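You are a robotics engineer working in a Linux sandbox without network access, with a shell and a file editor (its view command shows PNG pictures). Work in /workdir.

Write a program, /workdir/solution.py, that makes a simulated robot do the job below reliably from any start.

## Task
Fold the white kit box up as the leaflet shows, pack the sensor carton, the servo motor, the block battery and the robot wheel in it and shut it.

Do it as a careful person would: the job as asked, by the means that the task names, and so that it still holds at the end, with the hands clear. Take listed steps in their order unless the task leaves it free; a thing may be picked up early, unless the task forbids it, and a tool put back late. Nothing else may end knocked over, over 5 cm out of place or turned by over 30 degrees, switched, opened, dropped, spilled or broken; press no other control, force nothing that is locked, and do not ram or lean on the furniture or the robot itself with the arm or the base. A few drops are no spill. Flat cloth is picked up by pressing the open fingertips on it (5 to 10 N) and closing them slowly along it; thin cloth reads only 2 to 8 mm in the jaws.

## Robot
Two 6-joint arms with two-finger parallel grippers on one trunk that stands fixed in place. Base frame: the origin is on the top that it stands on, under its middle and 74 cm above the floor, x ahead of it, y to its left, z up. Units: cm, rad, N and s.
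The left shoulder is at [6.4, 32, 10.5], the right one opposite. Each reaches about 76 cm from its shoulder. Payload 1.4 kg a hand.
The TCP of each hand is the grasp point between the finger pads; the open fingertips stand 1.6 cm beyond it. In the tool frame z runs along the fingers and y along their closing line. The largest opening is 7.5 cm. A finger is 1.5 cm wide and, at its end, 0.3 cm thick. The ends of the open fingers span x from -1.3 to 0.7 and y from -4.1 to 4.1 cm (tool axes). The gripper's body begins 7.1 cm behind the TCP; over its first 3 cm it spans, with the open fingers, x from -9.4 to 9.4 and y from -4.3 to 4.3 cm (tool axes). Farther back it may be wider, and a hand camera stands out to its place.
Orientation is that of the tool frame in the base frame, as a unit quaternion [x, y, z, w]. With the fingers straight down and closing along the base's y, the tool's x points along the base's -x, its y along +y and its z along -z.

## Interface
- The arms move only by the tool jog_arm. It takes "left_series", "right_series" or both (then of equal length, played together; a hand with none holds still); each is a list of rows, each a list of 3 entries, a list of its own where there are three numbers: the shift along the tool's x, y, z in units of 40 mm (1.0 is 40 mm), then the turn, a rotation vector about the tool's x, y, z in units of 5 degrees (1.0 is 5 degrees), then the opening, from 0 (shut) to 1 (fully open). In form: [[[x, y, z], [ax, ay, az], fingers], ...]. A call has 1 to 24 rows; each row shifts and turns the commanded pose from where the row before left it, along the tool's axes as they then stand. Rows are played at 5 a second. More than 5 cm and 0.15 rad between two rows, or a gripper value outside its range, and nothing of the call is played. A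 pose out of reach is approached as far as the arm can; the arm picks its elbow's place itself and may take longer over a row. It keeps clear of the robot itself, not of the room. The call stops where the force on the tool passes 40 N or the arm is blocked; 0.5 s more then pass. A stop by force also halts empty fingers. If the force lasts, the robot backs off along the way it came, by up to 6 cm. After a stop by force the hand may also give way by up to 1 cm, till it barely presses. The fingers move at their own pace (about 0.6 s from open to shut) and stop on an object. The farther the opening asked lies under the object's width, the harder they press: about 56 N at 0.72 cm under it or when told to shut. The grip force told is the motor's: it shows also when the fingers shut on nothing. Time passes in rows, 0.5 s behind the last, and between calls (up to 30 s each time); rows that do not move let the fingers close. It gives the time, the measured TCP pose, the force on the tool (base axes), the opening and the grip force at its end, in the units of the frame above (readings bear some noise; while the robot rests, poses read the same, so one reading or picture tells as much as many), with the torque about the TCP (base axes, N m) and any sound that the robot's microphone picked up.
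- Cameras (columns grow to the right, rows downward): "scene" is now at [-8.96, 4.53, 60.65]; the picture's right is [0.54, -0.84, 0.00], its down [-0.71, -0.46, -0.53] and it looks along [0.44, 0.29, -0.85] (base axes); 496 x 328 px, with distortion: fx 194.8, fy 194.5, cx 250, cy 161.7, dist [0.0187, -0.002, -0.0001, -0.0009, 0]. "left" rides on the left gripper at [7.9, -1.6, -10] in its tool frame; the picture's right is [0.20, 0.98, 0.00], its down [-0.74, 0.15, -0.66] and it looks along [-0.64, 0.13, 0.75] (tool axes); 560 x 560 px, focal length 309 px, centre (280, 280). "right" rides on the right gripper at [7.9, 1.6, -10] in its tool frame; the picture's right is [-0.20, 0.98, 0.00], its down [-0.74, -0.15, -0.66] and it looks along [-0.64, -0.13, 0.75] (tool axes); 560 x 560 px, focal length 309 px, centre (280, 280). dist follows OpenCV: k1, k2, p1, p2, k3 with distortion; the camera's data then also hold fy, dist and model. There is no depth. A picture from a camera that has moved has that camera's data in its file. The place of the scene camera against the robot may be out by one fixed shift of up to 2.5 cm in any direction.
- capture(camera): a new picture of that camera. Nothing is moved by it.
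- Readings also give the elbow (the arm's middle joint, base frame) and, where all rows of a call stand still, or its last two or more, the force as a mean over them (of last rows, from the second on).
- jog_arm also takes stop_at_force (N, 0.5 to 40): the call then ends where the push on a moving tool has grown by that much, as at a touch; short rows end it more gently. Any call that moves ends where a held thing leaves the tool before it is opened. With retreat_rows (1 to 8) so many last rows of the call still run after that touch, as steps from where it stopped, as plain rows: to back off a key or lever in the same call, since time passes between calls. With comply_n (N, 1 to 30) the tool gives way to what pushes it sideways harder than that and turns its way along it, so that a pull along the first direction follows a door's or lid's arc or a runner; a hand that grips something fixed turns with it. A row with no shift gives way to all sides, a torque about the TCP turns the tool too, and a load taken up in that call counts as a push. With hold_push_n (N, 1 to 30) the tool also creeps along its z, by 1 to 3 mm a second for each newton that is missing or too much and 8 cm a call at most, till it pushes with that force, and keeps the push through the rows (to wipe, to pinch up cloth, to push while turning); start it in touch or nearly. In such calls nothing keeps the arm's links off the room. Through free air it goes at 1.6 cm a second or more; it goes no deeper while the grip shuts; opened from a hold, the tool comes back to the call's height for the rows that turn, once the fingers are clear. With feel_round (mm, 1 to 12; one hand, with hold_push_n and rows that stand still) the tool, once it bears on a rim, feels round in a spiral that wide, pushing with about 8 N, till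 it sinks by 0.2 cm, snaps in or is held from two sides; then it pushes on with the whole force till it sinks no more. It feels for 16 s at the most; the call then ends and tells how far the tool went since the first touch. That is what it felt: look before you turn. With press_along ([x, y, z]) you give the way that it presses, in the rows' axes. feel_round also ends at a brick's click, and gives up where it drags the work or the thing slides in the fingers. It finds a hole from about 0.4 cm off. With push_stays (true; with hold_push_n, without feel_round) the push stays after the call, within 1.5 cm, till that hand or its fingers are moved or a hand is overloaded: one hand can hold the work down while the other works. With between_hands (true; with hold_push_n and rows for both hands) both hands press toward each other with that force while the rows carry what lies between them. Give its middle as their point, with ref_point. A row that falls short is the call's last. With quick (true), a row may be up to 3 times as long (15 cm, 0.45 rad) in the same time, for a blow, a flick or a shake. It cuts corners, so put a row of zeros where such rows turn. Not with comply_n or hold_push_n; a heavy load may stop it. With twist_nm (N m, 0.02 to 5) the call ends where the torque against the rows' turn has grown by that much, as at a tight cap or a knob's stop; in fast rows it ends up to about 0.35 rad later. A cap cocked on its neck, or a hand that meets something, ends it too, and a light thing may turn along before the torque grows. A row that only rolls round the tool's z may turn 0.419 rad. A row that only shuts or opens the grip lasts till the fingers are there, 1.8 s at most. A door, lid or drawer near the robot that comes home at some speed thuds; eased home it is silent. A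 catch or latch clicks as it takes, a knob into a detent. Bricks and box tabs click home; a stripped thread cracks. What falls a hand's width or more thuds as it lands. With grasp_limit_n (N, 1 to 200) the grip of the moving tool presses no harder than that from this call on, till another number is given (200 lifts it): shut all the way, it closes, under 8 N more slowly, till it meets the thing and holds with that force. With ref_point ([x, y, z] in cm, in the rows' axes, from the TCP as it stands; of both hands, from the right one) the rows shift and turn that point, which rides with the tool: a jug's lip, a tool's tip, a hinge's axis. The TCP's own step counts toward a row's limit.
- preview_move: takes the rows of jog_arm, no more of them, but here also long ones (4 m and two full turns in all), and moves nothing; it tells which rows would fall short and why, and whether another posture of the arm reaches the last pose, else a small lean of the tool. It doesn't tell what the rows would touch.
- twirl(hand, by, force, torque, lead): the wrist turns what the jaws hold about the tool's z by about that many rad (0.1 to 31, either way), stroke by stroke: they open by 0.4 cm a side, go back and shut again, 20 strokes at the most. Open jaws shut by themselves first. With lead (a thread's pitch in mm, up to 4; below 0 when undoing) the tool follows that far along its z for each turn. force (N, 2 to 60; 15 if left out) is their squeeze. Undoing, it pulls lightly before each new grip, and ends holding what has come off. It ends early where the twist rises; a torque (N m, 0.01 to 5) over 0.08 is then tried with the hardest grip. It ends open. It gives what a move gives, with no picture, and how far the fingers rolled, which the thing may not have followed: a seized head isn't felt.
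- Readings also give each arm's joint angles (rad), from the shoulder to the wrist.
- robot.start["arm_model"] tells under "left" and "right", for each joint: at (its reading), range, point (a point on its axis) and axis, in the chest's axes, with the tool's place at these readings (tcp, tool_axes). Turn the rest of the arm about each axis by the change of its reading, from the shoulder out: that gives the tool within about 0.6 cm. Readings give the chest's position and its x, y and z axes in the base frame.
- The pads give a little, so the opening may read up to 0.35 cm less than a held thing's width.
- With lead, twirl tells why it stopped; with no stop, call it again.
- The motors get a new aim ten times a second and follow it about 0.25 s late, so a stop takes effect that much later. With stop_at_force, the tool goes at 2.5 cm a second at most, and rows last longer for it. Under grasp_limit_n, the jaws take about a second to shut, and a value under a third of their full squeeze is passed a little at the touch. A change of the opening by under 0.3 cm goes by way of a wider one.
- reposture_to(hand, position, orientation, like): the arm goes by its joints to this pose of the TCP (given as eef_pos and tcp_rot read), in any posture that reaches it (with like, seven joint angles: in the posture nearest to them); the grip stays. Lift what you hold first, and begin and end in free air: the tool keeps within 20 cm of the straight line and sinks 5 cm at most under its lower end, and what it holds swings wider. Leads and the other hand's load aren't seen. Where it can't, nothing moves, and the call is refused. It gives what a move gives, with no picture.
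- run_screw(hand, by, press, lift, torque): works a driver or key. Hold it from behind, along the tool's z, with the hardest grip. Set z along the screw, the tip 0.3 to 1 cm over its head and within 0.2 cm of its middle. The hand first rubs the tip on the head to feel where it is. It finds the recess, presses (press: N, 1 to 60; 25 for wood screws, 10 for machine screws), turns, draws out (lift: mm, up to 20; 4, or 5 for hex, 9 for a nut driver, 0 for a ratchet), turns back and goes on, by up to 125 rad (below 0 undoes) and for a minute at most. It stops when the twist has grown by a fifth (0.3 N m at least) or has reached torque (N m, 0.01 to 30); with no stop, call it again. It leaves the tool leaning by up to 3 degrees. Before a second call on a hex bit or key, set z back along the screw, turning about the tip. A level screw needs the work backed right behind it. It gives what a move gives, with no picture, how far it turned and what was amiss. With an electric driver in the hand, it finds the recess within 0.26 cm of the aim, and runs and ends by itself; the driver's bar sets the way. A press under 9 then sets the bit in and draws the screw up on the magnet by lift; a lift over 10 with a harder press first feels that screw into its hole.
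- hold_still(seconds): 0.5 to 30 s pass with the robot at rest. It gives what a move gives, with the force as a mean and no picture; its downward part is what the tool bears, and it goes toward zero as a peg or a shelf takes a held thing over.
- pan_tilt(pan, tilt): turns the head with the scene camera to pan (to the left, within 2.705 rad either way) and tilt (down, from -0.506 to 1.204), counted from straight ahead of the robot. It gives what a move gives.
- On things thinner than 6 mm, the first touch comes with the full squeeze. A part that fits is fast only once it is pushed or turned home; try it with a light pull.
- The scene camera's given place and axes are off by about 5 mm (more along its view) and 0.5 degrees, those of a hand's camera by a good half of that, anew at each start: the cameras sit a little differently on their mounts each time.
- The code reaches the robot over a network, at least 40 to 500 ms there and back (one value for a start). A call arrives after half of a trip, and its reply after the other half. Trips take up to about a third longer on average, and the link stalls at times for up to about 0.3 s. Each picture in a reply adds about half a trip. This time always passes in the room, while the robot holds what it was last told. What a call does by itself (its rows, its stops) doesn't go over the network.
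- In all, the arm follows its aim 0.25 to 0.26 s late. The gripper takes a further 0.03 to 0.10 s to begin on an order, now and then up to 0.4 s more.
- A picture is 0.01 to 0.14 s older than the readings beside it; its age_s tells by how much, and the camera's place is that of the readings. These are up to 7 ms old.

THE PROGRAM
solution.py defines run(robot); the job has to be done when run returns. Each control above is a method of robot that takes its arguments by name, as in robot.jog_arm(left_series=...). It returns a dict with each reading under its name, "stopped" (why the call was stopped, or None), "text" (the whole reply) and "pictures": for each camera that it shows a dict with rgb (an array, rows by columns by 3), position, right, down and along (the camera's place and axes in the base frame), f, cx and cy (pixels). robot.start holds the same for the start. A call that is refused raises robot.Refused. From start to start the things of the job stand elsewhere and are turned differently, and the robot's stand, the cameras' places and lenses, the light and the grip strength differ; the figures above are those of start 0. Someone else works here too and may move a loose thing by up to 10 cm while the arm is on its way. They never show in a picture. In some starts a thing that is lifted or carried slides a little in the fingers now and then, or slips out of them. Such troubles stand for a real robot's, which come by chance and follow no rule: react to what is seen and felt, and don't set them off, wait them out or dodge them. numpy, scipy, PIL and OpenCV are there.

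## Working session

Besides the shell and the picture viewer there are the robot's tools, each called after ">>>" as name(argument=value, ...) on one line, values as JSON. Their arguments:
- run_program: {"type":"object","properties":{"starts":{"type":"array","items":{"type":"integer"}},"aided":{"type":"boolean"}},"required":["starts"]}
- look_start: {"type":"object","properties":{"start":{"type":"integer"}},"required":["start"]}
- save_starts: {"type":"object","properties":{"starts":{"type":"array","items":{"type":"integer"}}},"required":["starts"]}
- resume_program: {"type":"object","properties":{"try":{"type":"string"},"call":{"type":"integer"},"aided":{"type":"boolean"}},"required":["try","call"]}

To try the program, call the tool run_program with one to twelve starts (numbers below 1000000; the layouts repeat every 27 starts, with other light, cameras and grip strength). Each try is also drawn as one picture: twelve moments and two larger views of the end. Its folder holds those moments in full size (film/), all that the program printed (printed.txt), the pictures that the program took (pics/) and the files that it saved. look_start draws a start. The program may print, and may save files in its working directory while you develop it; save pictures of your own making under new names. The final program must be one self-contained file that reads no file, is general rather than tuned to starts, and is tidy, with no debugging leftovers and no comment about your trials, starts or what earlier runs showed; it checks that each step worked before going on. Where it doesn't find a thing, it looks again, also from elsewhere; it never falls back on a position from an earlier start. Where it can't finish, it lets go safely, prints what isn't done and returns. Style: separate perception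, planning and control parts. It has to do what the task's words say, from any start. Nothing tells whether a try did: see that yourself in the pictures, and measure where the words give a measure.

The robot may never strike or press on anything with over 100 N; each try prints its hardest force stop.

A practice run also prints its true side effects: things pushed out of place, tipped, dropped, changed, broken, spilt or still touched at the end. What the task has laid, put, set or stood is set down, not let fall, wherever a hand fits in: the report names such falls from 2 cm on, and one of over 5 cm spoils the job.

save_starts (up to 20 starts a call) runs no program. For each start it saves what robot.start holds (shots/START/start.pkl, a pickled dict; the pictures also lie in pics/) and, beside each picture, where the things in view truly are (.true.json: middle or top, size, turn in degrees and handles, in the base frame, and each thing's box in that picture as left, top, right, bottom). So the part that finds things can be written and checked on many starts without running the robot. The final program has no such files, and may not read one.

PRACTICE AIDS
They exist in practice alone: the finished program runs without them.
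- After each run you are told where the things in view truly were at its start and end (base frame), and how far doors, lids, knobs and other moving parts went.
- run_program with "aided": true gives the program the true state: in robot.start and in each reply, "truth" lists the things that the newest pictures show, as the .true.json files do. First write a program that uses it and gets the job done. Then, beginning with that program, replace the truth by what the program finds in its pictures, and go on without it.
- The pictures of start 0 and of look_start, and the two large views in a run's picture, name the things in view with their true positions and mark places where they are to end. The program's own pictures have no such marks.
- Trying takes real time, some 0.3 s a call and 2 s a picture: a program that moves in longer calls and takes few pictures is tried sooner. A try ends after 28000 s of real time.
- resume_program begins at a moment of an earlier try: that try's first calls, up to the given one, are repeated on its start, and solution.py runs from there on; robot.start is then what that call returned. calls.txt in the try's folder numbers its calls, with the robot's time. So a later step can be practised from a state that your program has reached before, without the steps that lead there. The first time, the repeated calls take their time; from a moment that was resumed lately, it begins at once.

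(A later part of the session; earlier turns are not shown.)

```bash
cd /workdir; grep -n "^class \|^def \|    def " src/b_track.py | head -60; sed -n '/^class EdgeFit/,$p' src/b_track.py | sed -n 1,260p
```

```text
7:class View:
10:    def __init__(self, picture):
21:    def planned(cls, hand, p, R):
26:    def pixels(self, local):
32:    def project(self, points):
35:    def hide(self, points):
42:    def hide_balls(self, centres, radii):
49:    def sees(self, pixels):
54:def sample(image, pixels):
58:def nearest(image, pixels):
63:def log_colours(view, blur):
67:def edge_samples(spacing=0.35):
82:def covered(points, eye, placed):
97:def cut_faces(view, eye, axes, middle, outward):
104:def brown_lines(view):
112:def crease_outlines(eye, placed):
127:class Edges:
130:    def __init__(self, view, eye, axes, angles):
155:    def shift(self, motion):
159:    def shifts(self, eye, hinges):
170:def carried_by(name):
184:class EdgeFit:
189:    def __init__(self, view, eye, axes, angles, hinges, covariance):
197:    def state(self, x):
201:    def edges(self, x):
206:    def near_brown(self, pixels, reach):
209:    def search(self, x, covariance, blur, count, keep):
226:    def refine(self, x, reaches=(8, 6, 4, 3, 2)):
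253:    def rivals(self, fit, group):
271:    def refit(self, fit, angles):
279:    def solve(self, hints):
303:def distinct(score, pixels, apart, count):
312:class Estimate:
322:    def __init__(self):
330:    def origin(self):
334:    def heading(self):
337:    def place_box(self, pose, shift, twist):
342:    def box_may_have_moved(self, shift, twist):
345:    def doubt_everything(self):
349:    def expect(self, name, angle, spread):
353:    def sensitivity(hand, q, at):
359:    def true_pose(self, hand, q):
367:    def joints_for(self, hand, p, R):
375:    def correct(self, view, hand, q):
381:    def observation(self, hand, q, position):
388:    def prior(self, view, hand, q):
396:    def doubt_after(self, view, hand, q, wanted):
405:    def fit_box(self, view, hand, q, least_support):
422:def hide_robot(view, arms):
428:def hide_own_hand(view, p, R, opening):
440:def fingertip_pixel(grey, near):
453:def camera_seat_error(grey, view, p, R):
class EdgeFit:
    """Fits the camera's pose in the box frame and some hinge angles to the card's edges in a picture."""

    SURPRISE = 9  # how much better angles that were not expected have to match

    def __init__(self, view, eye, axes, angles, hinges, covariance):
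        self.view, self.eye, self.axes, self.angles, self.hinges = view, eye, axes, angles, hinges
        self.prior, self.prior_weight = covariance, np.linalg.inv(covariance)
        self.image = np.log(view.rgb[..., 2].astype(np.float32) + 25)
        self.sharp, self.brown = cv2.GaussianBlur(self.image, (0, 0), 0.8), brown_lines(view)
        self.to_brown = np.minimum(cv2.distanceTransform((self.brown < 0.5).astype(np.uint8), cv2.DIST_L2, 3), 99)
        self.rng = np.random.default_rng(0)

    def state(self, x):
        angles = {**self.angles, **{name: self.angles.get(name, 0) + a for name, a in zip(self.hinges, x[6:])}}
        return self.eye + x[:3], from_rotvec(x[3:6]) @ self.axes, angles

    def edges(self, x):
        eye, axes, angles = self.state(x)
        edges = Edges(self.view, eye, axes, angles)
        return edges, edges.shifts(eye, self.hinges)

    def near_brown(self, pixels, reach):
        return np.exp(-0.5 * (nearest(self.to_brown, pixels) / reach) ** 2)

    def search(self, x, covariance, blur, count, keep):
        """The best few of many random guesses, judged on a blurred picture."""
        edges, shifts = self.edges(x)
        pick = self.rng.permutation(len(edges.pixels))[:160]
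        soft = cv2.GaussianBlur(self.image, (0, 0), blur)
        slope = np.dstack([cv2.Sobel(soft, cv2.CV_32F, 1, 0), cv2.Sobel(soft, cv2.CV_32F, 0, 1)]) * blur / 8
        slope[self.view.hidden > 0] = 0
        slope[[0, -1]], slope[:, [0, -1]] = 0, 0
        steps = self.rng.standard_normal((count, len(x))) @ np.linalg.cholesky(covariance).T
        steps[0] = 0
        moved = (steps @ shifts[pick].reshape(-1, len(x)).T).reshape(count, -1, 2)
        fall = -(nearest(slope, edges.pixels[pick] + moved) * edges.normals[pick]).sum(-1)
        score = np.tanh(np.where(edges.darkens[pick], fall, abs(fall) / 2) / 0.05) @ (1 - edges.cut[pick])
        score += 2 * self.near_brown(edges.cut_pixels[pick] + moved, blur) @ edges.cut[pick]
        score -= 0.3 * (((x + steps) @ self.prior_weight) * (x + steps)).sum(1)
        return x + steps[distinct(score, moved, 2 * blur, keep)]

    def refine(self, x, reaches=(8, 6, 4, 3, 2)):
        """Draws each edge to the nearest step in the picture, in ever shorter reaches."""
        for reach in reaches:
            edges, shifts = self.edges(x)
            offsets = np.arange(-reach - 1, reach + 1.01, 0.5)
            across = edges.normals[:, None] * offsets[:, None]
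            values = sample(self.sharp, edges.pixels[:, None] + across)
            fall = values[:, :-2] - values[:, 2:]
            fall = np.where(edges.darkens[:, None], fall, abs(fall))
            trust = 1 - 0.8 * edges.cut[:, None] * (1 - self.near_brown(edges.cut_pixels[:, None] + across[:, 1:-1], 1.5))
            best = (trust * np.minimum(fall, 0.12 + fall / 8) * np.exp(-0.5 * (offsets[1:-1] / reach) ** 2))[:, 1:-1].argmax(1) + 1
            rows = np.arange(len(best))
            before, peak, after = (fall[rows, best + k] for k in (-1, 0, 1))
            found = offsets[best + 1] + 0.25 * np.clip((after - before) / (2 * peak - before - after + 1e-6), -2, 2)
            strength = np.clip((peak - 0.015) / 0.03, 0, 1) * trust[rows, best]
            J = np.einsum('ni,nik->nk', edges.normals, shifts)
            step = np.zeros(len(x))
            for _ in range(5):
                weight = strength * (0.3 + 0.7 * edges.darkens) / (1 + ((found - J @ step) / (0.3 * reach)) ** 2) / max(1.5, reach / 3) ** 2
                information = J.T @ (J * weight[:, None]) + self.prior_weight
                step = np.linalg.solve(information, J.T @ (weight * found) - self.prior_weight @ x)
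            x = x + step
        stepped = (abs(found - J @ step) < 1.0) & (peak > 0.03)
        matched = np.maximum(stepped * (1 - 0.3 * edges.cut), (edges.cut > 0.2) * self.near_brown(edges.cut_pixels + shifts @ step, 1.2))
        score, weight = edges.weight @ (2 * matched - 0.8) - 0.5 * x @ self.prior_weight @ x, edges.weight.sum()
        return Fit(x, self.state(x)[2], np.linalg.inv(information), edges, weight, edges.weight @ matched / (weight + 1e-9), score)

    def rivals(self, fit, group):
        """Other angles for a group of hinges, anywhere in their range, at which their edges would lie on brown lines."""
        eye, axes, angles = self.state(fit.x)
        now = np.array([angles[name] for name in group])
        tried = np.vstack([now, self.rng.uniform(-60 if group[0] in FRONT_EARS + BACK_EARS else -3, 125 if len(group) == 1 else 100,
                                                 ((160, 1200, 5000)[len(group) - 1], len(group)))])
        placed, faces = {PANELS[group[0]].parent: placement(PANELS[group[0]].parent, angles)}, []
        for i in CARRIED[group[0]]:
            name, panel = list(PANELS.items())[i]
            (R, t), S = placed[panel.parent], turn(panel.axis, np.radians(tried[:, group.index(name)] if name in group else angles[name]))
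            placed[name] = R, t = R @ S, t + np.einsum('...ij,...j->...i', R, panel.pivot - S @ panel.pivot)
            points, outward = (values[EDGE_PANEL == i][::2] @ np.swapaxes(R, 1, 2) for values in (EDGE_POINT, EDGE_OUTWARD))
            faces.append(cut_faces(self.view, eye, axes, points + t[:, None], outward))
        pixels, cut = (np.concatenate(parts, 1) for parts in zip(*faces))
        score = (cut * (2 * self.near_brown(pixels, 2.5 + len(group) / 2) - 0.5)).sum(1)
        score[(abs(tried - now).max(1) < 5) | (score < max(2, 0.8 * score[0]))] = -np.inf
        return [dict(zip(group, tried[k])) for k in distinct(score, pixels, 8, len(group) + 1)]

    def refit(self, fit, angles):
        """The fit that comes of starting from these angles."""
        fitter, index = copy.copy(self), [6 + self.hinges.index(name) for name in angles]
        fitter.angles, fitter.prior, x = {**self.angles, **angles}, self.prior.copy(), fit.x.copy()
        fitter.prior[index, index], x[index] = 100, 0
        fitter.prior_weight = np.linalg.inv(fitter.prior)
        return fitter, fitter.refine(x, (5, 4, 3, 2))

    def solve(self, hints):
        x = np.zeros(len(self.prior))
        edges, shifts = self.edges(x)
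        if len(edges.pixels) < 20:
            return None
        spread = np.sqrt(np.einsum('nik,kl,nil->n', shifts, self.prior, shifts).mean())
        starts, covariance = [x], self.prior * 1.5
        for blur, count in ((6, 8000), (3, 3000)):
            if spread > blur:
                starts = [y for start in starts for y in self.search(start, covariance, blur, count, 5 if len(starts) == 1 else 1)]
                J = shifts.reshape(-1, len(x))
                covariance = np.linalg.inv(self.prior_weight + 3 * J.T @ J / len(J) / (2 * blur) ** 2)
        fit = max((self.refine(start) for start in starts), key=lambda fit: fit.score)
        fitter, spreads = self, dict(zip(self.hinges, np.sqrt(np.diag(self.prior))[6:]))
        for group in [group for group in HINGE_GROUPS if group[0] in self.hinges]:
            hinted = [{name: hint[name] for name in group} for hint in hints if group[0] in hint and max(spreads[name] for name in group) > 2.5]
            for angles in [hint for hint in hinted if any(abs(hint[name] - fit.angles[name]) > 6 for name in group)] + fitter.rivals(fit, group):
                other_fitter, other = fitter.refit(fit, angles)
                surprise = min(sum(((other.angles[name] - self.angles[name]) / spreads[name]) ** 2 / 2 for name in group), self.SURPRISE)
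                if other.score - 1 - surprise * (1 + (min(spreads[name] for name in group) < 2)) > fit.score:
                    fitter, fit = other_fitter, other
        return fit


def distinct(score, pixels, apart, count):
    """The best few guesses whose pixels lie well apart."""
    chosen = []
    for k in np.argsort(-score)[:200]:
        if len(chosen) < count and np.isfinite(score[k]) and all(np.linalg.norm(pixels[k] - pixels[j], axis=1).mean() > apart for j in chosen):
            chosen.append(k)
    return chosen


class Estimate:
    """A Kalman filter over the errors of both arms and the pose of the box on the table.

    Each arm has 18 errors: its joints' zeros, the seat of its hand and the seat of its base.
    """

    ARM_SPREAD = np.r_[[0.012] * 3, [0.04] * 3, [0.25] * 3, [0.02] * 3, [0.3] * 3, [0.01] * 3]
    PICTURE_SPREAD = np.r_[[0.07] * 3, [0.003] * 3]
    SLOT = {'left': slice(0, 18), 'right': slice(18, 36), 'box': slice(36, 39)}

    def __init__(self):
        self.x = np.zeros(39)
        self.covariance = np.diag(np.r_[self.ARM_SPREAD, self.ARM_SPREAD, 1, 1, 1] ** 2)
        self.camera_seat = {hand: np.zeros(3) for hand in HANDS}
        self.angles = {name: 0.0 for name in HINGES}
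        self.former, self.angle_spread = dict(self.angles), dict(self.angles)

    @property
    def origin(self):
        return np.array([*self.x[36:38], 0])

    @property
    def heading(self):
        return turn(Z, self.x[38])

    def place_box(self, pose, shift, twist):
        self.x[36:] = pose
        self.covariance[36:], self.covariance[:, 36:] = 0, 0
        self.box_may_have_moved(shift, twist)

    def box_may_have_moved(self, shift, twist):
        self.covariance[36:, 36:] += np.diag([shift, shift, twist]) ** 2

    def doubt_everything(self):
        self.box_may_have_moved(1.8, 0.1)
        self.angle_spread = {name: spread and max(spread, 5) for name, spread in self.angle_spread.items()}

    def expect(self, name, angle, spread):
        self.former[name], self.angles[name], self.angle_spread[name] = self.angles[name], angle, spread

    @staticmethod
    def sensitivity(hand, q, at):
        points, _, _, R = arm_chain(hand, q)
        seat = np.block([[R, -skew(at - points[-1]) @ R], [0 * R, R]])
        base = np.block([[np.eye(3), -skew(at - shoulder(hand) * [1, 1, 0])], [0 * R, np.eye(3)]])
        return np.hstack([jacobian(hand, q, at), seat, base])

    def true_pose(self, hand, q):
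        """Where the TCP truly is when the joints read q."""
        x = self.x[self.SLOT[hand]]
        points, _, _, R = arm_chain(hand, q + x[:6])
        wrist, R, lean = points[-1] + R @ x[6:9], R @ from_rotvec(x[9:12]), from_rotvec(x[15:])
        foot = shoulder(hand) * [1, 1, 0]
        return foot + x[12:15] + lean @ (wrist + R @ (WRIST_TO_TCP - self.camera_seat[hand]) - foot), lean @ R

    def joints_for(self, hand, p, R):
        """The joint readings at which the TCP truly has this pose."""
        x = self.x[self.SLOT[hand]]
        foot, lean = shoulder(hand) * [1, 1, 0], from_rotvec(x[15:])
        wrist = foot + (p - R @ (WRIST_TO_TCP - self.camera_seat[hand]) - foot - x[12:15]) @ lean
        R = lean.T @ R @ from_rotvec(x[9:12]).T
        return inverse(hand, wrist + R @ (WRIST_TO_TCP - x[6:9]), R)[0] - x[:6]

    def correct(self, view, hand, q):
        """Moves the camera of a hand's picture to where it truly is."""
        (p, R), (true_p, true_R) = forward(hand, q), self.true_pose(hand, q)
        view.position = true_p + true_R @ ((view.position - p) @ R + self.camera_seat[hand])
        view.axes = true_R @ R.T @ view.axes

    def observation(self, hand, q, position):
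        """How the state moves a hand camera against the box, in the box's axes."""
        H = np.zeros((6, 39))
        H[:, self.SLOT[hand]] = self.sensitivity(hand, q, position)
        H[:2, 36:38], H[:3, 38], H[5, 38] = -np.eye(2), np.cross(position - self.origin, Z), -1
        return np.kron(np.eye(2), self.heading.T) @ H

    def prior(self, view, hand, q):
        """The hinges that may have turned, and how unsure they and the camera's pose against the box are."""
        H = self.observation(hand, q, view.position)
        hinges = [name for group in HINGE_GROUPS if any(self.angle_spread[name] for name in group) for name in group]
        prior = np.diag(np.r_[self.PICTURE_SPREAD, [max(self.angle_spread[name], 0.5) for name in hinges]] ** 2)
        prior[:6, :6] += H @ self.covariance @ H.T
        return H, hinges, prior

    def doubt_after(self, view, hand, q, wanted):
        """How unsure the wanted hinges would be after this view, and how many points of edges it would show."""
        _, hinges, prior = self.prior(view, hand, q)
        eye = (view.position - self.origin) @ self.heading
        edges = Edges(view, eye, self.heading.T @ view.axes, self.angles)
        J = np.einsum('ni,nik->nk', edges.normals, edges.shifts(eye, hinges)) * np.maximum(0.3 * edges.cut, np.where(edges.darkens, 0.12, 0.05))[:, None]
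        spread = np.sqrt(np.diag(np.linalg.inv(J.T @ J + np.linalg.inv(prior))))[6:]
        return sum(spread[hinges.index(name)] for name in wanted if name in hinges), edges.weight.sum()

    def fit_box(self, view, hand, q, least_support):
        """Fits the box in a corrected picture and takes in what that tells: True if it matches, None if too little of it is in view."""
        H, hinges, prior = self.prior(view, hand, q)
        fit = self.last_fit = EdgeFit(view, (view.position - self.origin) @ self.heading, self.heading.T @ view.axes, self.angles, hinges, prior).solve([self.former, SPRUNG])
        if fit is None or fit.weight < 25:
            return None
        if fit.support < least_support or fit.x[:6] @ np.linalg.solve(prior[:6, :6], fit.x[:6]) > 60:
            return False
        gain = self.covariance @ H.T @ np.linalg.inv(prior[:6, :6])
        self.x = self.x + gain @ fit.x[:6]
        self.covariance = self.covariance - gain @ (prior[:6, :6] - fit.covariance[:6, :6]) @ gain.T
        self.angles = fit.angles
        for name, variance in zip(hinges, np.diag(fit.covariance)[6:]):
            self.angle_spread[name] = max(np.sqrt(variance), 0.7)
        return True


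def hide_robot(view, arms):
    """Hides the mast, the feet and these balls of the arms."""
    for balls in [MAST, (np.array([shoulder(hand) * [1, 1, 0.4] for hand in HANDS]), [5.5] * 2), *arms]:
        view.hide_balls(*balls)


def hide_own_hand(view, p, R, opening):
    for finger in (1, -1):
        for a, b in zip(FINGER_SECTIONS, FINGER_SECTIONS[1:]):
            corners = [(x, finger * (opening / 2 + y), z) for z, back, thick in (a, b) for x in (FINGER_FRONT, back) for y in (0, thick)]
            view.hide(p + np.array(corners) @ R.T)
    view.hide(p + np.array(list(itertools.product((-9.4, 0.9), (-5.2, 5.2), (-6.3, -12)))) @ R.T)


# The ends of the open fingers as their outlines show them to the hand's camera, in the tool frame.
OUTLINED_TIPS = np.array([[0.56, -3.96, 1.55], [0.56, 3.96, 1.55]])


def fingertip_pixel(grey, near):
    """The end of the dark finger that points up the picture near this pixel, or None."""
    left, top = (near - [26, 26]).astype(int)
    window = cv2.resize(grey[top:top + 60, left:left + 52], None, fx=4, fy=4, interpolation=cv2.INTER_LINEAR)
```

```bash
cd /workdir; for s in 105 98; do echo "=== $s"; tools/o.sh 046 $s 0 9999 "^ready|^slid|^goal \[" | cut -c1-130; done
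```

```text
=== 105
room [38 40 76 42.] box [26.14 -19.32 26.17] 0.51 tray [24.13 17.7 ] 0.63 leaflet [36.86 0.2 ] 0.39 t0 box [27.3, -19.3] 116.0
room [38 40 76 42.] box [26.27 -19.56 25.89] 0.47 tray [23.76 17.74] 0.66 leaflet [-19.19 -26.53] 0.43 t35 
room [38 40 76 42.] box [26.38 -19.65 25.09] 0.59 tray [23.86 17.72] 0.72 leaflet [36.68 1.96] 0.35 t35 
== EdgeLift ('side', -1) t109 
lifted t128 [-0 -9.1 1.6] F[0 3 -22.] w5.89 [-0 -6.4 0.3] [0 -11.7 2.9] g10 S-=41
left t133 [-1.5 -9.5 12.6] F[-0 1 4.] S-=16
== move ('side', 1) t133 
goal None 0.0 0 t133 
== move ('side', 1) t133 
goal None 0.0 0 t133 
== move ('side', 1) t133 
goal None 0.0 0 t133 
== move ('side', 1) t133 
goal None 0.0 0 t133 
== move ('side', 1) t133 
goal None 0.0 0 t133 
== move ('side', 1) t133 
goal None 0.0 0 t133 
Not done: fold the box up, pack the parts, shut the lid (the side is out of reach).
end t171 est [28.9 -19.4 25.9]
=== 98
room [6 100 78 44.] box [16.97 -12.1 282.75] 0.50 tray [23.57 -49.84] 0.42 leaflet [53.96 -6.87] 0.54 t0 
== EdgeLift ('side', 1) t86 box [17.2, -13.4] 12.0
lifted t102 [-1.1 8.4 0.9] F[1 -4 -17.] w5.44 [-1.3 6 -0.2] [-1 10.9 2.1] g6 S+=37 box [17.0, -13.3] 12.0
left t108 [2.3 4.1 10.7] F[-0 -0 1.] S+=13 box [16.7, -13.5] 11.0
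== Overbend ('side', 1) t108 
held t157 [0.4 5.5 1.8] F[2 -10 -10.] S+=146 fe+=-28 be+=-28 box [16.6, -13.5] 11.0
left t164 [-6 10.1 14.4] F[-1 1 1.] S+=87 fe+=-13 be+=-13 box [16.6, -13.5] 11.0
== move ('side', -1) t164 
== EdgeLift ('side', -1) t206 
lifted t226 [0.3 -8.7 1.3] F[0 4 -21.] w6.03 [0.3 -6 -0 ] [0.3 -11.4 2.7] g8 S-=42 box [22.8, -1.7] 112.0
left t232 [4.4 -11.4 12.9] F[-0 1 2.] S-=16
== Overbend ('side', -1) t232 
held t283 [0.6 -6.1 2.5] F[0 1 -2.] S-=135 fe-=-2 be-=-2
left t289 [3.1 -14.4 8.1] F[-1 -2 3.] S-=80
== EdgeLift inner wall t289 
lifted t314 [12.4 1.5 1.7] F[-5 -0 -21.] w5.50 [14.7 1.5 3.2] [10.1 1.5 0.2] g8 WT=12 IW=37 box [22.9, -1.7] 112.0
left t319 [13.3 -1.2 10.3] F[-0 0 0.] WT=1 IW=13 box [22.4, -1.9] 112.0
== EdgeLift inner wall t319 
lifted t339 [12.8 1.6 1.1] F[-5 0 -21.] w4.89 [14.9 1.7 2.2] [10.6 1.5 -0.1] g0 box [22.7, -1.8] 112.0
left t345 [8.6 2.3 11.7] F[-1 0 4.] box [22.5, -1.7] 113.0
== EarFold ('front ear', 1) t345 
bent t368 [2.5 7.4 0.7] F[-0 1 0.] S+=80 fe+=172
left t374 [5.5 6.2 12 ] F[0 0 3.] fe+=90
== EarFold ('front ear', -1) t374 
bent t402 [1.8 -7.2 1 ] F[0 -2 -0.] S-=72 fe-=172
left t408 [2.2 -11.5 10 ] F[1 -2 3.] fe-=89
== move ('back ear', 1) t408 
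== EarFold ('back ear', 1) t451 
bent t479 [-1.9 7.3 1 ] F[1 1 -1.] S+=72 be+=172
left t486 [-8.3 7.7 12.2] F[0 0 4.] be+=89
== EarFold ('back ear', -1) t486 
bent t514 [-2.3 -7.3 0.6] F[0 -1 0.] S-=71 be-=172 box [17.7, -3.3] -118.0
left t521 [-3.6 -7.8 12.6] F[0 -0 2.] be-=90
== Square ('side', 1) t521 
left t547 [-0.6 6.4 12.9] F[-0 0 2.] S+=88
== Square ('side', -1) t547 
left t572 [-4.6 -8 15.9] F[1 0 4.] S-=81
== move front wall t572 
== move front wall t613 
== FrontRoll front wall t654 
bent t683 [5.5 0 4.8] F[-2 1 -16.] w2.25 FW=91 WT=14 IW=88 fe+=111 fe-=96
shut t684 [6.1 0 4.7] F[-1 1 -12.] w0.96 WT=7 IW=124 fe+=90 S-=84 fe-=90
 ! right hand out of reach row 3 (row 3: the arm would meet the other arm; short by 1.3 cm and 0.0 rad)
BLOCKED the arm does not reach there t702 WT=57 IW=122 S-=89 box [31.4, -5.5, 0.3] -168.0 t2
 look l False 183 0.11 FW-1~12(52) WT7~12(18) IW7~12(80)
 look l False 104 0.23 FW-1~12(52) WT7~12(18) IW7~12(80)
refind [14.67 -16.7 488.57] 0.26 t718 FW=52 WT=18 IW=80 BW=3 S-=81 fe-=88 box [26.8, -2.5] 114.0
refind [14.7 -14.63 492.49] 0.30 t736 
 look l False 199 0.22 IW7~12(80) W+0~0(26) FL0~0(-7)
 look r False 157 0.23 FW-1~12(52) IW7~12(80)
refind [14.92 -14.72 494.84] 0.26 t762 W+=26 FL=-7
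refind [14.7 -14.62 492.61] 0.30 t776 
 look r False 172 0.36 FW-1~12(52) WT7~12(18) IW7~12(80)
== EarFold ('back ear', 1) t798 
 look r False 100 0.48 FW-1~12(52) be+3~5(88) W+0~0(26) S-114~5(81) be--11~5(88)
BLOCKED the box is not where it was t825 
 look r False 198 0.31 FW-1~12(52) WT7~12(18) IW7~12(80) be+3~5(88) W+0~0(26) S-114~5(81) fe-111~5(88) be--11~5(88)
== EarFold ('back ear', 1) t845 
 look l False 161 0.46 FW7~7(52) WT10~11(18) IW10~11(80) be+7~5(88) W+0~0(26) S-114~5(81) fe-3~5(88) be--12~5(88)
BLOCKED the box is not where it was t862 
== EarFold ('back ear', 1) t871 
 look l False 211 0.42 FW-2~5(52) WT49~7(18) IW97~7(80) be+7~5(88) W+0~0(26) S-116~5(81) fe-4~5(88) be--12~5(88)
BLOCKED the box is not where it was t884 
 look r False 202 0.50 FW-2~5(52) WT49~7(18) IW97~7(80) be+7~5(88) S-116~5(81) fe-4~5(88) be--12~5(88)
== EarFold ('back ear', 1) t905 
 look l False 208 0.41 FW-2~5(52) WT44~5(18) IW92~5(80) S+83~5(87) fe+93~5(89) be+7~5(88) W+0~0(26) S-114~5(81) fe-3~5(88) be--13~
BLOCKED the box is not where it was t919 
 look r False 198 0.48 FW-2~5(52) WT44~5(18) IW92~5(80) S+83~5(87) fe+93~5(89) be+7~5(88) W+0~0(26) S-114~5(81) fe-3~5(88) be--13~
 look r False 227 0.51 FW-2~5(52) WT44~5(18) IW92~5(80) S+83~5(87) fe+93~5(89) be+7~5(88) S-114~5(81) fe-3~5(88) be--13~5(88)
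refind [12.27 -13.3 484.77] 0.36 t941 
refind [12.62 -12.65 482.34] 0.40 t958 FW=45 IW=75 box [27.5, -1.1] 117.0
 look r False 149 0.10 IW92~5(75) S+83~5(87) fe+93~5(89) be+7~5(88) W+0~0(26) S-114~5(81) fe-3~5(88) be--13~5(88) FL0~0(-7)
 look l False 211 0.42 FW-2~5(45) WT44~5(18) IW92~5(75) S+83~5(87) fe+93~5(89) be+7~5(88) W+0~0(26) S-114~5(81) fe-3~5(88) be--13~
refind [12.3 -12.98 479.68] 0.42 t980 
refind [12.11 -12.94 480.07] 0.41 t995 
 look l False 129 0.15 FW-2~5(45) IW92~5(75) S+83~5(87) fe+93~5(89) be+7~5(88) W+0~0(26) S-114~5(81) fe-3~5(88) be--13~5(88) FL0~0
 look l False 238 0.43 FW-2~5(45) WT44~5(18) IW92~5(75) S+83~5(87) fe+93~5(89) be+7~5(88) W+0~0(26) S-114~5(81) fe-3~5(88) be--13~
refind [12.29 -13.07 479.7 ] 0.41 t1013 
refind [12.29 -12.93 480.43] 0.41 t1028 
 look l False 157 0.09 S+83~5(87) be+7~5(88) W+0~0(26) S-114~5(81) fe-3~5(88) be--13~5(88) FL0~0(-7)
Not done: fold the box up, pack the parts, shut the lid (the box does not show as it should).
end t1046 est [27.1 -0.7 470.7]
```

```bash
cd /workdir; for s in 107; do echo "=== $s"; tools/o.sh 046 $s 0 9999 "^slid|^lifted|^held" | cut -c1-130; done; sed -n 150,221p src/c_plan.py
```

```text
=== 107
room [38 40 38 82.] box [23.51 19.76 6.01] 0.65 tray [18.3 54.62] 0.68 leaflet [-22.13 27.61] 0.48 t0 
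== EdgeLift ('side', 1) t92 box [23.8, 19.9] 96.0
ready t97 [1.0 l 1 5 -3.5] 
left t113 [4.5 15.8 10.4] F[0 -1 3.] S+=15
== EdgeLift ('side', -1) t113 
ready t125 [1.5 l -1 0 0] 
left t141 [-1.7 -5.1 10.6] F[0 1 2.] S-=14 box [23.9, 20.5] 97.0
== Overbend ('side', -1) t141 
ready t160 [2.5 r 180 28 0] hold [2 5.] lean 15 
left t200 [-8.5 -9.2 10.5] F[-0 -1 4.] S-=81 fe-=-1 be-=-1
== move ('side', 1) t200 
goal [22 0 330.02] 4.4 0 t200 
ready t226 [1.5 l S- 1 0] 
== Overbend ('side', 1) t238 
ready t263 [2.5 l 0 28 0] hold [4 0.] lean 30 
left t303 [5.4 14 8.7] F[0 -0 1.] S+=81
== EdgeLift inner wall t303 
ready t320 [1.0 r -1 5 -1.6] box [23.2, 0.4] 61.0
left t336 [3.9 -6.2 10.1] F[-0 -0 -0.] 
== EdgeLift inner wall t336 
ready t347 [0.9 r -1 0 -1.6] 
left t363 [13.6 2 8.9] F[-1 -0 3.] WT=1 IW=11 box [23.1, 0.6] 60.0
== EdgeLift inner wall t363 
ready t372 [0.7 r -1 5 -1.6] 
left t388 [15.2 -3.6 14 ] F[1 1 -2.] WT=2 IW=14
== EarFold ('front ear', 1) t388 
ready t406 [2.2 l -15 [-10 15.]] hold [-4 0.] lean 30 box [23.2, 0.6] 59.0
bent t410 [2.1 7.2 0.9] F[0 2 0.] fe+=172 S+=73
left t418 [1.3 10.4 10 ] F[0 0 1.] fe+=90
== EarFold ('front ear', -1) t418 
ready t450 [2.5 r 0 [5 0.]] hold [-4 0.] lean 42 box [23.3, 0.5] 59.0
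bent t455 [2.1 -7.6 1.1] F[-1 -1 -2.] S-=72 fe-=172
left t460 [4.7 -0.4 11.7] F[0 -1 3.] fe-=90
== move ('back ear', 1) t460 
goal [24 0 190.01] 4.4 0 t460 
ready t486 [1.5 l S+ 1 0] 
== EarFold ('back ear', 1) t504 
ready t525 [2.2 r -15 [5 15.]] hold [2 -5.] lean 15 
bent t530 [-1.9 7.3 0.8] F[0 2 -0.] S+=70 be+=172
left t537 [-9.6 12.9 7.6] F[0 -0 0.] be+=90
== EarFold ('back ear', -1) t537 
ready t563 [2.5 l 0 [5 0.]] hold [9 4.] lean 15 
bent t568 [-1.8 -7.6 1.3] F[-0 -1 -1.] be-=172
left t576 [-1.4 -5.3 12 ] F[-1 0 -0.] be-=90
== Square ('side', 1) t576 
ready t595 [1.5 l S+ 1 0] 
left t606 [4.3 0.3 11.5] F[1 -1 2.] S+=81
== Square ('side', -1) t606 
ready t616 [1.5 l S- 1 0] 
left t629 [3.4 -8.4 13.9] F[-0 -0 2.] S-=82
== move front wall t629 
goal [28 -2 40.] 1.8 42 t629 
ready t663 [1.3 l S+ -1 0] 
== FrontRoll front wall t681 
ready t708 [1.0 l -1 0 28 15] hold [-4 0.] lean 30 box [29.0, -1.6] 132.0
bent t716 [5.2 -0.1 5 ] F[-0 -4 -16.] w2.19 FW=92 WT=48 IW=44 fe+=111 S+=83 S-=83 fe-=111
shut t718 [5.6 -0.3 5.3] F[0 -4 -13.] FW=90 WT=53 IW=29 fe+=100 fe-=98
 look l False 113 0.26 FW55~15(66) WT30~15(8) IW65~15(-12) BW0~0(5) be+90~5(94)
left t736 [10.4 0.6 14.1] F[-1 0 -1.] FW=45 WT=17 IW=-2 fe+=90 S+=81 be+=86 S-=81 fe-=90 box [28.3, -0.1] 146.0
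== move front wall t736 
goal [22 -12 100.01] 0.9 51 t736 
ready t782 [1.5 r S- 1 0] box [28.3, -0.1] 146.0
== FrontRoll front wall t792 
ready t820 [1.1 l 1 0 28 0] hold [-4 0.] lean 42 box [21.9, -12.8] -170.0
bent t828 [5.8 -0.1 2.6] F[0 0 -5.] w2.23 FW=89 WT=47 IW=103 S+=86 S-=86
shut t830 [6.3 -0.1 2.6] F[1 0 -1.] w0.81 FW=91 WT=56 IW=123 S+=88 S-=88
 ! right hand out of reach row 9 (row 9: the arm would meet the other arm; short by 1.3 cm and 0.0 rad)
BLOCKED the arm does not reach there t833 WT=58 box [21.9, -12.7] -170.0 t1
== move front wall t852 FW=51 WT=30 IW=70 fe+=88 S+=81 S-=82 fe-=88 box [21.8, -12.6] -170.0
goal [28 -12 60.] 1.0 49 t852 
ready t896 [1.5 r S- 1 0] 
== FrontRoll front wall t906 
ready t928 [1.5 l -1 0 40 0] hold [-4 0.] lean 30 box [29.0, -11.4] 152.0
bent t936 [5.2 0.5 3.7] F[-5 -0 -9.] w2.24 FW=91 WT=36 IW=98 fe+=92 S+=84 S-=84 fe-=92
shut t938 [6.2 0.3 3.4] F[0 0 -5.] w0.83 WT=51 IW=124 fe+=90 S+=87 S-=87 fe-=90
top t959 [6.3 -4.5 5.1] F[2 0 -0.] WT=58 IW=121 box [29.2, -11.2] 152.0
eased t964 [6.4 -0.2 2.4] F[-0 1 1.] w0.79 
eased t967 [6.4 -0.2 2.4] F[-0 1 1.] w0.79 
rocked t971 [6.3 -0.2 2.4] F[-0 0 -0.] w0.79 box [29.0, -11.3] 153.0
top t986 [6.5 -4.6 5.6] F[2 0 -1.] box [29.1, -11.3] 152.0
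eased t992 [6.4 -0.3 2.5] F[-0 1 -0.] w0.81 box [29.0, -11.3] 152.0
eased t995 [6.4 -0.3 2.5] F[-0 1 -0.] w0.78 
rocked t999 [6.3 -0.3 2.5] F[-0 0 -0.] w0.86 box [29.0, -11.3] 153.0
top t1015 [6.5 -4.7 5.6] F[2 1 -2.] box [29.0, -11.3] 152.0
eased t1020 [6.4 -0.3 2.5] F[-0 0 -0.] w0.82 box [29.0, -11.2] 152.0
eased t1023 [6.4 -0.3 2.5] F[-0 1 -0.] w0.83 WT=57 box [28.9, -11.2] 152.0
rocked t1028 [6.3 -0.3 2.5] F[-0 0 -0.] w0.83 S-=89 box [28.9, -11.3] 152.0
left t1039 [4.9 7.7 14.6] F[2 3 5.] FW=52 WT=32 IW=73 fe+=88 S+=81 S-=82 fe-=88 box [29.1, -10.9] 152.0
== FrontRoll front wall t1039 
ready t1064 [1.4 l -1 0 40 0] hold [-4 0.] lean 30 box [29.3, -10.8] 152.0
bent t1072 [5.2 0.5 3.3] F[-5 -0 -8.] w2.33 FW=89 WT=30 IW=107 fe+=89 S+=84 S-=84
shut t1075 [6.1 0.4 3.3] F[-0 -0 -5.] w0.85 FW=91 WT=51 IW=125 S+=87 S-=87 fe-=90
top t1096 [6.2 -4.5 5.1] F[2 0 -1.] WT=58 IW=122 box [29.4, -10.6] 152.0
eased t1101 [6.4 -0.2 2.3] F[0 1 1.] w0.80 box [29.3, -10.6] 152.0
eased t1104 [6.4 -0.2 2.3] F[0 2 2.] w0.79 
rocked t1108 [6.3 -0.3 2.4] F[-0 0 -0.] w0.81 box [29.3, -10.7] 153.0
top t1124 [6.5 -4.4 5.6] F[2 -0 -1.] box [29.3, -10.7] 152.0
eased t1129 [6.4 -0.3 2.5] F[-0 1 0.] w0.80 box [29.2, -10.6] 152.0
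eased t1133 [6.4 -0.3 2.4] F[-0 1 0.] w0.80 
rocked t1137 [6.3 -0.3 2.5] F[-0 0 -1.] w0.83 box [29.1, -10.8] 153.0
top t1153 [6.4 -4.7 5.7] F[3 1 -2.] box [29.2, -10.7] 153.0
eased t1163 [6.3 -0.3 2.5] F[-0 0 -0.] w0.83 box [29.1, -10.7] 152.0
eased t1167 [6.3 -0.3 2.5] F[-0 0 -0.] w0.80 
rocked t1175 [6.2 -0.3 2.5] F[-0 1 -0.] w0.86 box [29.0, -10.8] 152.0
left t1188 [4.2 5 12.1] F[-0 1 1.] FW=52 WT=33 IW=73 fe+=88 S+=81 S-=82 fe-=88 box [29.3, -10.2] 153.0
== FrontRoll front wall t1188 
ready t1214 [1.3 l -1 0 40 0] hold [-4 0.] lean 30 box [29.5, -10.1] 153.0
bent t1223 [5.3 0.4 2 ] F[-4 -0 -3.] w2.24 FW=89 WT=45 IW=109 fe+=90 S+=86 S-=86 fe-=90 box [29.5, -10.2] 153.0
shut t1225 [6.2 0.4 1.9] F[0 -0 1.] w0.82 FW=91 WT=57 IW=122 S+=88 S-=88
top t1246 [6 -4.3 5 ] F[2 0 -1.] be-=89 box [29.2, -10.1] 152.0
eased t1251 [6.2 0.2 1.7] F[1 2 3.] w0.84 
eased t1255 [6.2 0.2 1.7] F[1 2 3.] w0.84 
rocked t1259 [6.1 -0.1 1.9] F[0 2 2.] w0.86 box [29.1, -10.2] 153.0
top t1275 [5.9 -4.2 5.1] F[2 1 -1.] WT=59 IW=120 box [29.1, -10.1] 153.0
eased t1285 [6.2 -0.1 1.8] F[0 2 2.] w0.85 
eased t1293 [6.1 -0.1 1.8] F[0 2 2.] w0.85 box [29.1, -10.2] 153.0
rocked t1297 [6 -0.1 2 ] F[0 1 1.] w0.84 WT=57 IW=122 box [29.0, -10.2] 153.0
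top t1313 [5.9 -4.2 5.1] F[3 1 -1.] box [29.0, -10.1] 153.0
eased t1318 [6 -0 2.] F[0 1 1.] w0.85 box [29.0, -10.2] 153.0
eased t1322 [6 -0.1 2 ] F[0 1 2.] w0.79 
rocked t1326 [6 -0.2 2 ] F[1 2 2.] w0.81 box [28.9, -10.3] 153.0
left t1338 [4.7 7.2 15.3] F[1 1 1.] FW=52 WT=33 IW=73 fe+=88 S+=81 S-=82 box [29.2, -9.6] 153.0
== FrontRoll front wall t1338 
ready t1364 [1.3 l -1 0 40 0] hold [-4 0.] lean 30 box [29.7, -9.2] 152.0
bent t1372 [5.6 0.4 2.1] F[-5 -0 -4.] w2.26 FW=89 WT=44 IW=110 fe+=90 S+=86 S-=86
shut t1374 [6.5 0.3 2.1] F[-1 -0 -0.] w0.80 FW=91 WT=57 IW=122 S+=88 S-=88 box [29.7, -9.2] 152.0
top t1396 [6.1 -4.1 5.2] F[2 1 -2.] be+=84 box [29.3, -9.5] 152.0
eased t1400 [6.1 -0.1 1.9] F[1 2 3.] w0.83 box [29.3, -9.5] 153.0
eased t1404 [6.1 -0.1 1.9] F[1 2 3.] w0.83 
rocked t1408 [6.1 -0.1 2.3] F[-0 0 -0.] w0.81 box [29.3, -9.6] 153.0
top t1424 [6 -4.3 5.1] F[2 1 -2.] box [29.3, -9.5] 153.0
eased t1429 [6.1 -0.2 2.3] F[-0 1 0.] w0.82 box [29.3, -9.6] 153.0
eased t1437 [6.1 -0.2 2.3] F[-0 1 0.] w0.81 
rocked t1441 [6.1 -0.4 2.3] F[-0 1 1.] w0.80 box [29.2, -9.6] 153.0
top t1457 [5.9 -4.4 5 ] F[3 1 -1.] WT=59 IW=121 box [29.3, -9.6] 153.0
eased t1462 [6.1 -0.4 2.3] F[-0 1 1.] w0.80 WT=57 IW=122 box [29.2, -9.6] 153.0
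eased t1465 [6.1 -0.4 2.3] F[-0 1 1.] w0.79 
rocked t1469 [6 -0.4 2.3] F[0 2 1.] w0.80 
left t1480 [6 6.7 14.1] F[3 3 6.] FW=52 WT=33 IW=74 fe+=88 S+=81 S-=82 fe-=88 box [29.4, -9.0] 153.0
== FrontRoll front wall t1480 
ready t1502 [1.3 l -1 0 33 0] hold [-4 0.] lean 30 box [29.9, -8.7] 153.0
bent t1512 [5.5 0.5 2 ] F[-4 -0 -3.] w2.31 FW=89 WT=45 IW=109 fe+=90 S+=86 S-=86 fe-=90 box [29.8, -8.7] 153.0
shut t1514 [6.4 0.5 1.9] F[0 -0 1.] w0.85 FW=91 WT=58 IW=121 S+=88 S-=88
top t1534 [6 -4.3 5.1] F[3 1 -2.] box [29.8, -9.0] 152.0
eased t1540 [6.1 -0.1 1.9] F[1 2 3.] w0.86 box [29.7, -9.0] 152.0
eased t1548 [6.1 -0.1 1.9] F[1 2 3.] w0.87 box [29.7, -9.1] 153.0
rocked t1552 [6 -0.1 2.3] F[0 -0 0.] w0.86 box [29.6, -9.2] 153.0
top t1567 [6 -4.2 5.2] F[2 0 -2.] box [29.7, -9.1] 153.0
eased t1577 [6.1 -0.1 2.3] F[-0 0 0.] w0.87 
eased t1586 [6.1 -0.1 2.3] F[0 0 0.] w0.87 box [29.6, -9.1] 152.0
rocked t1590 [6 -0.2 2.2] F[-0 1 0.] w0.81 box [29.6, -9.2] 153.0
top t1606 [5.9 -4.5 5 ] F[2 -1 -1.] box [29.7, -9.1] 153.0
eased t1611 [6.1 -0.4 2.3] F[0 2 1.] w0.82 
eased t1614 [6.1 -0.4 2.3] F[0 2 1.] w0.83 
rocked t1618 [6 -0.4 2.3] F[0 2 1.] w0.83 box [29.7, -9.2] 153.0
left t1630 [5 5.8 12.3] F[0 1 1.] FW=52 WT=33 IW=74 fe+=88 S+=81 S-=82 fe-=88 box [29.9, -8.7] 153.0
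Not done: fold the box up, pack the parts, shut the lid (the front wall does not stay folded).
end t1636 est [28.6 -9.2 -298.2]
        return np.min(things + [np.where(points[..., 2] > 1.5, feet - 0.5, 50)], 0), feet

    def fixed_clearance(self, centres, radii):
        """Room toward the table, the walls and the things that stand about."""
        gaps = [centres[..., 2] - CARD] + [centres[..., :2] @ wall[:2] + wall[2] for wall in self.walls]
        return (np.min(gaps + [solid.distance(centres) for solid in self.solids.values()], 0) - radii).min(-1)

    def box_clearance(self, centres, radii, panels):
        return card_clearance((centres - self.estimate.origin) @ self.estimate.heading, radii, panels)

    def clearance(self, hand, q, opening, other, panels):
        balls = arm_balls(hand, q, opening)
        return np.min([self.fixed_clearance(*balls), body_clearance(hand, *balls) + 1, self.box_clearance(*balls, panels),
                       mutual_clearance(balls, other) - 0.5], 0)

    def route(self, hand, start, goal, opening, other, margin=2.0):
        """Joint angles by way of which an arm gets from start to goal through free air, or None."""
        rng, scale = self.rng, np.array([30, 30, 25, 20, 17, 10])
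        clearance = functools.partial(self.clearance, hand, opening=opening, other=other, panels=raised_panels([self.estimate.angles]))
        ends = clearance(np.array([start, goal]))

        def free(a, b):
            q = np.linspace(a, b, int(np.linalg.norm((b - a) * scale) / 1.5) + 2)
            needed = np.minimum(margin, np.min([gap - 0.3 + 0.1 * np.linalg.norm((q - end) * scale, axis=1)
                                                for gap, end in zip(ends, (start, goal))], 0))
            return (clearance(q) >= needed).all()

        if free(start, goal):
            return [goal]
        for count, spread, margin in ((120, 0.3, margin), (400, 0.5, margin), (300, 0.3, np.clip(ends.min() - 0.5, 0.2, 1))):
            q = start + rng.uniform(-0.1, 1.1, (count, 1)) * (goal - start) + rng.normal(0, spread, (count, 6)) - [0, 0.15, 0.15, 0, 0, 0]
            lifted = [inverse(hand, p + way * d, R)[0] for p, R in (forward(hand, start), forward(hand, goal))
                      for way in (Z, -R[:, 2]) for d in (3, 7)]
            drawn_in = [np.r_[base, end[1:] - [back, 0.1, -0.15, 0, 0]] for end in (start, goal) for back in (0.2, 0.5)
                        for base in np.linspace(start[0], goal[0], 4)]
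            q = np.clip(np.vstack([lifted, drawn_in, q]), JOINT_MIN + 0.06, JOINT_MAX - 0.06)
            q = np.vstack([start, goal, q[clearance(q) > margin]])
            lengths = np.linalg.norm((q[:, None] - q) * scale, axis=-1) + 3
            checked = set()
            for _ in range(250):
                cost, before = dijkstra(lengths ** 1.1, indices=0, return_predecessors=True)
                if np.isinf(cost[1]):
                    break
                path = [1]
                while path[-1]:
                    path.append(before[path[-1]])
                for a, b in zip(path, path[1:]):
                    if (a, b) not in checked and not free(q[a], q[b]):
                        lengths[a, b] = lengths[b, a] = 0
                        break
                    checked.add((a, b))
                else:
                    return [q[i] for i in path[-2::-1]]
        return self.explore(start, goal, free)

    def explore(self, start, goal, free):
        """A way out of a tight spot, found by growing a tree of short free moves from both ends; or None."""
        trees = [[start]], [[goal]]
        for k in range(1600):
            tree, other = trees[k % 2], trees[1 - k % 2]
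            q = tree[self.rng.integers(len(tree))][-1] + self.rng.normal(0, self.rng.choice([0.08, 0.2, 0.4]), 6)
            q = np.clip(q, JOINT_MIN + 0.06, JOINT_MAX - 0.06)
            branch, mate = (ways[np.linalg.norm([way[-1] - q for way in ways], axis=1).argmin()] for ways in (tree, other))
            if free(branch[-1], q):
                tree.append(branch + [q])
                if free(q, mate[-1]):
                    rest, way = (tree[-1] + mate[::-1])[::1 - 2 * (k % 2)], []
                    while len(rest) > 1:
                        rest = rest[next((i for i in range(len(rest) - 1, 1, -1) if free(rest[0], rest[i])), 1):]
                        way.append(rest[0])
                    return way
        return None
```

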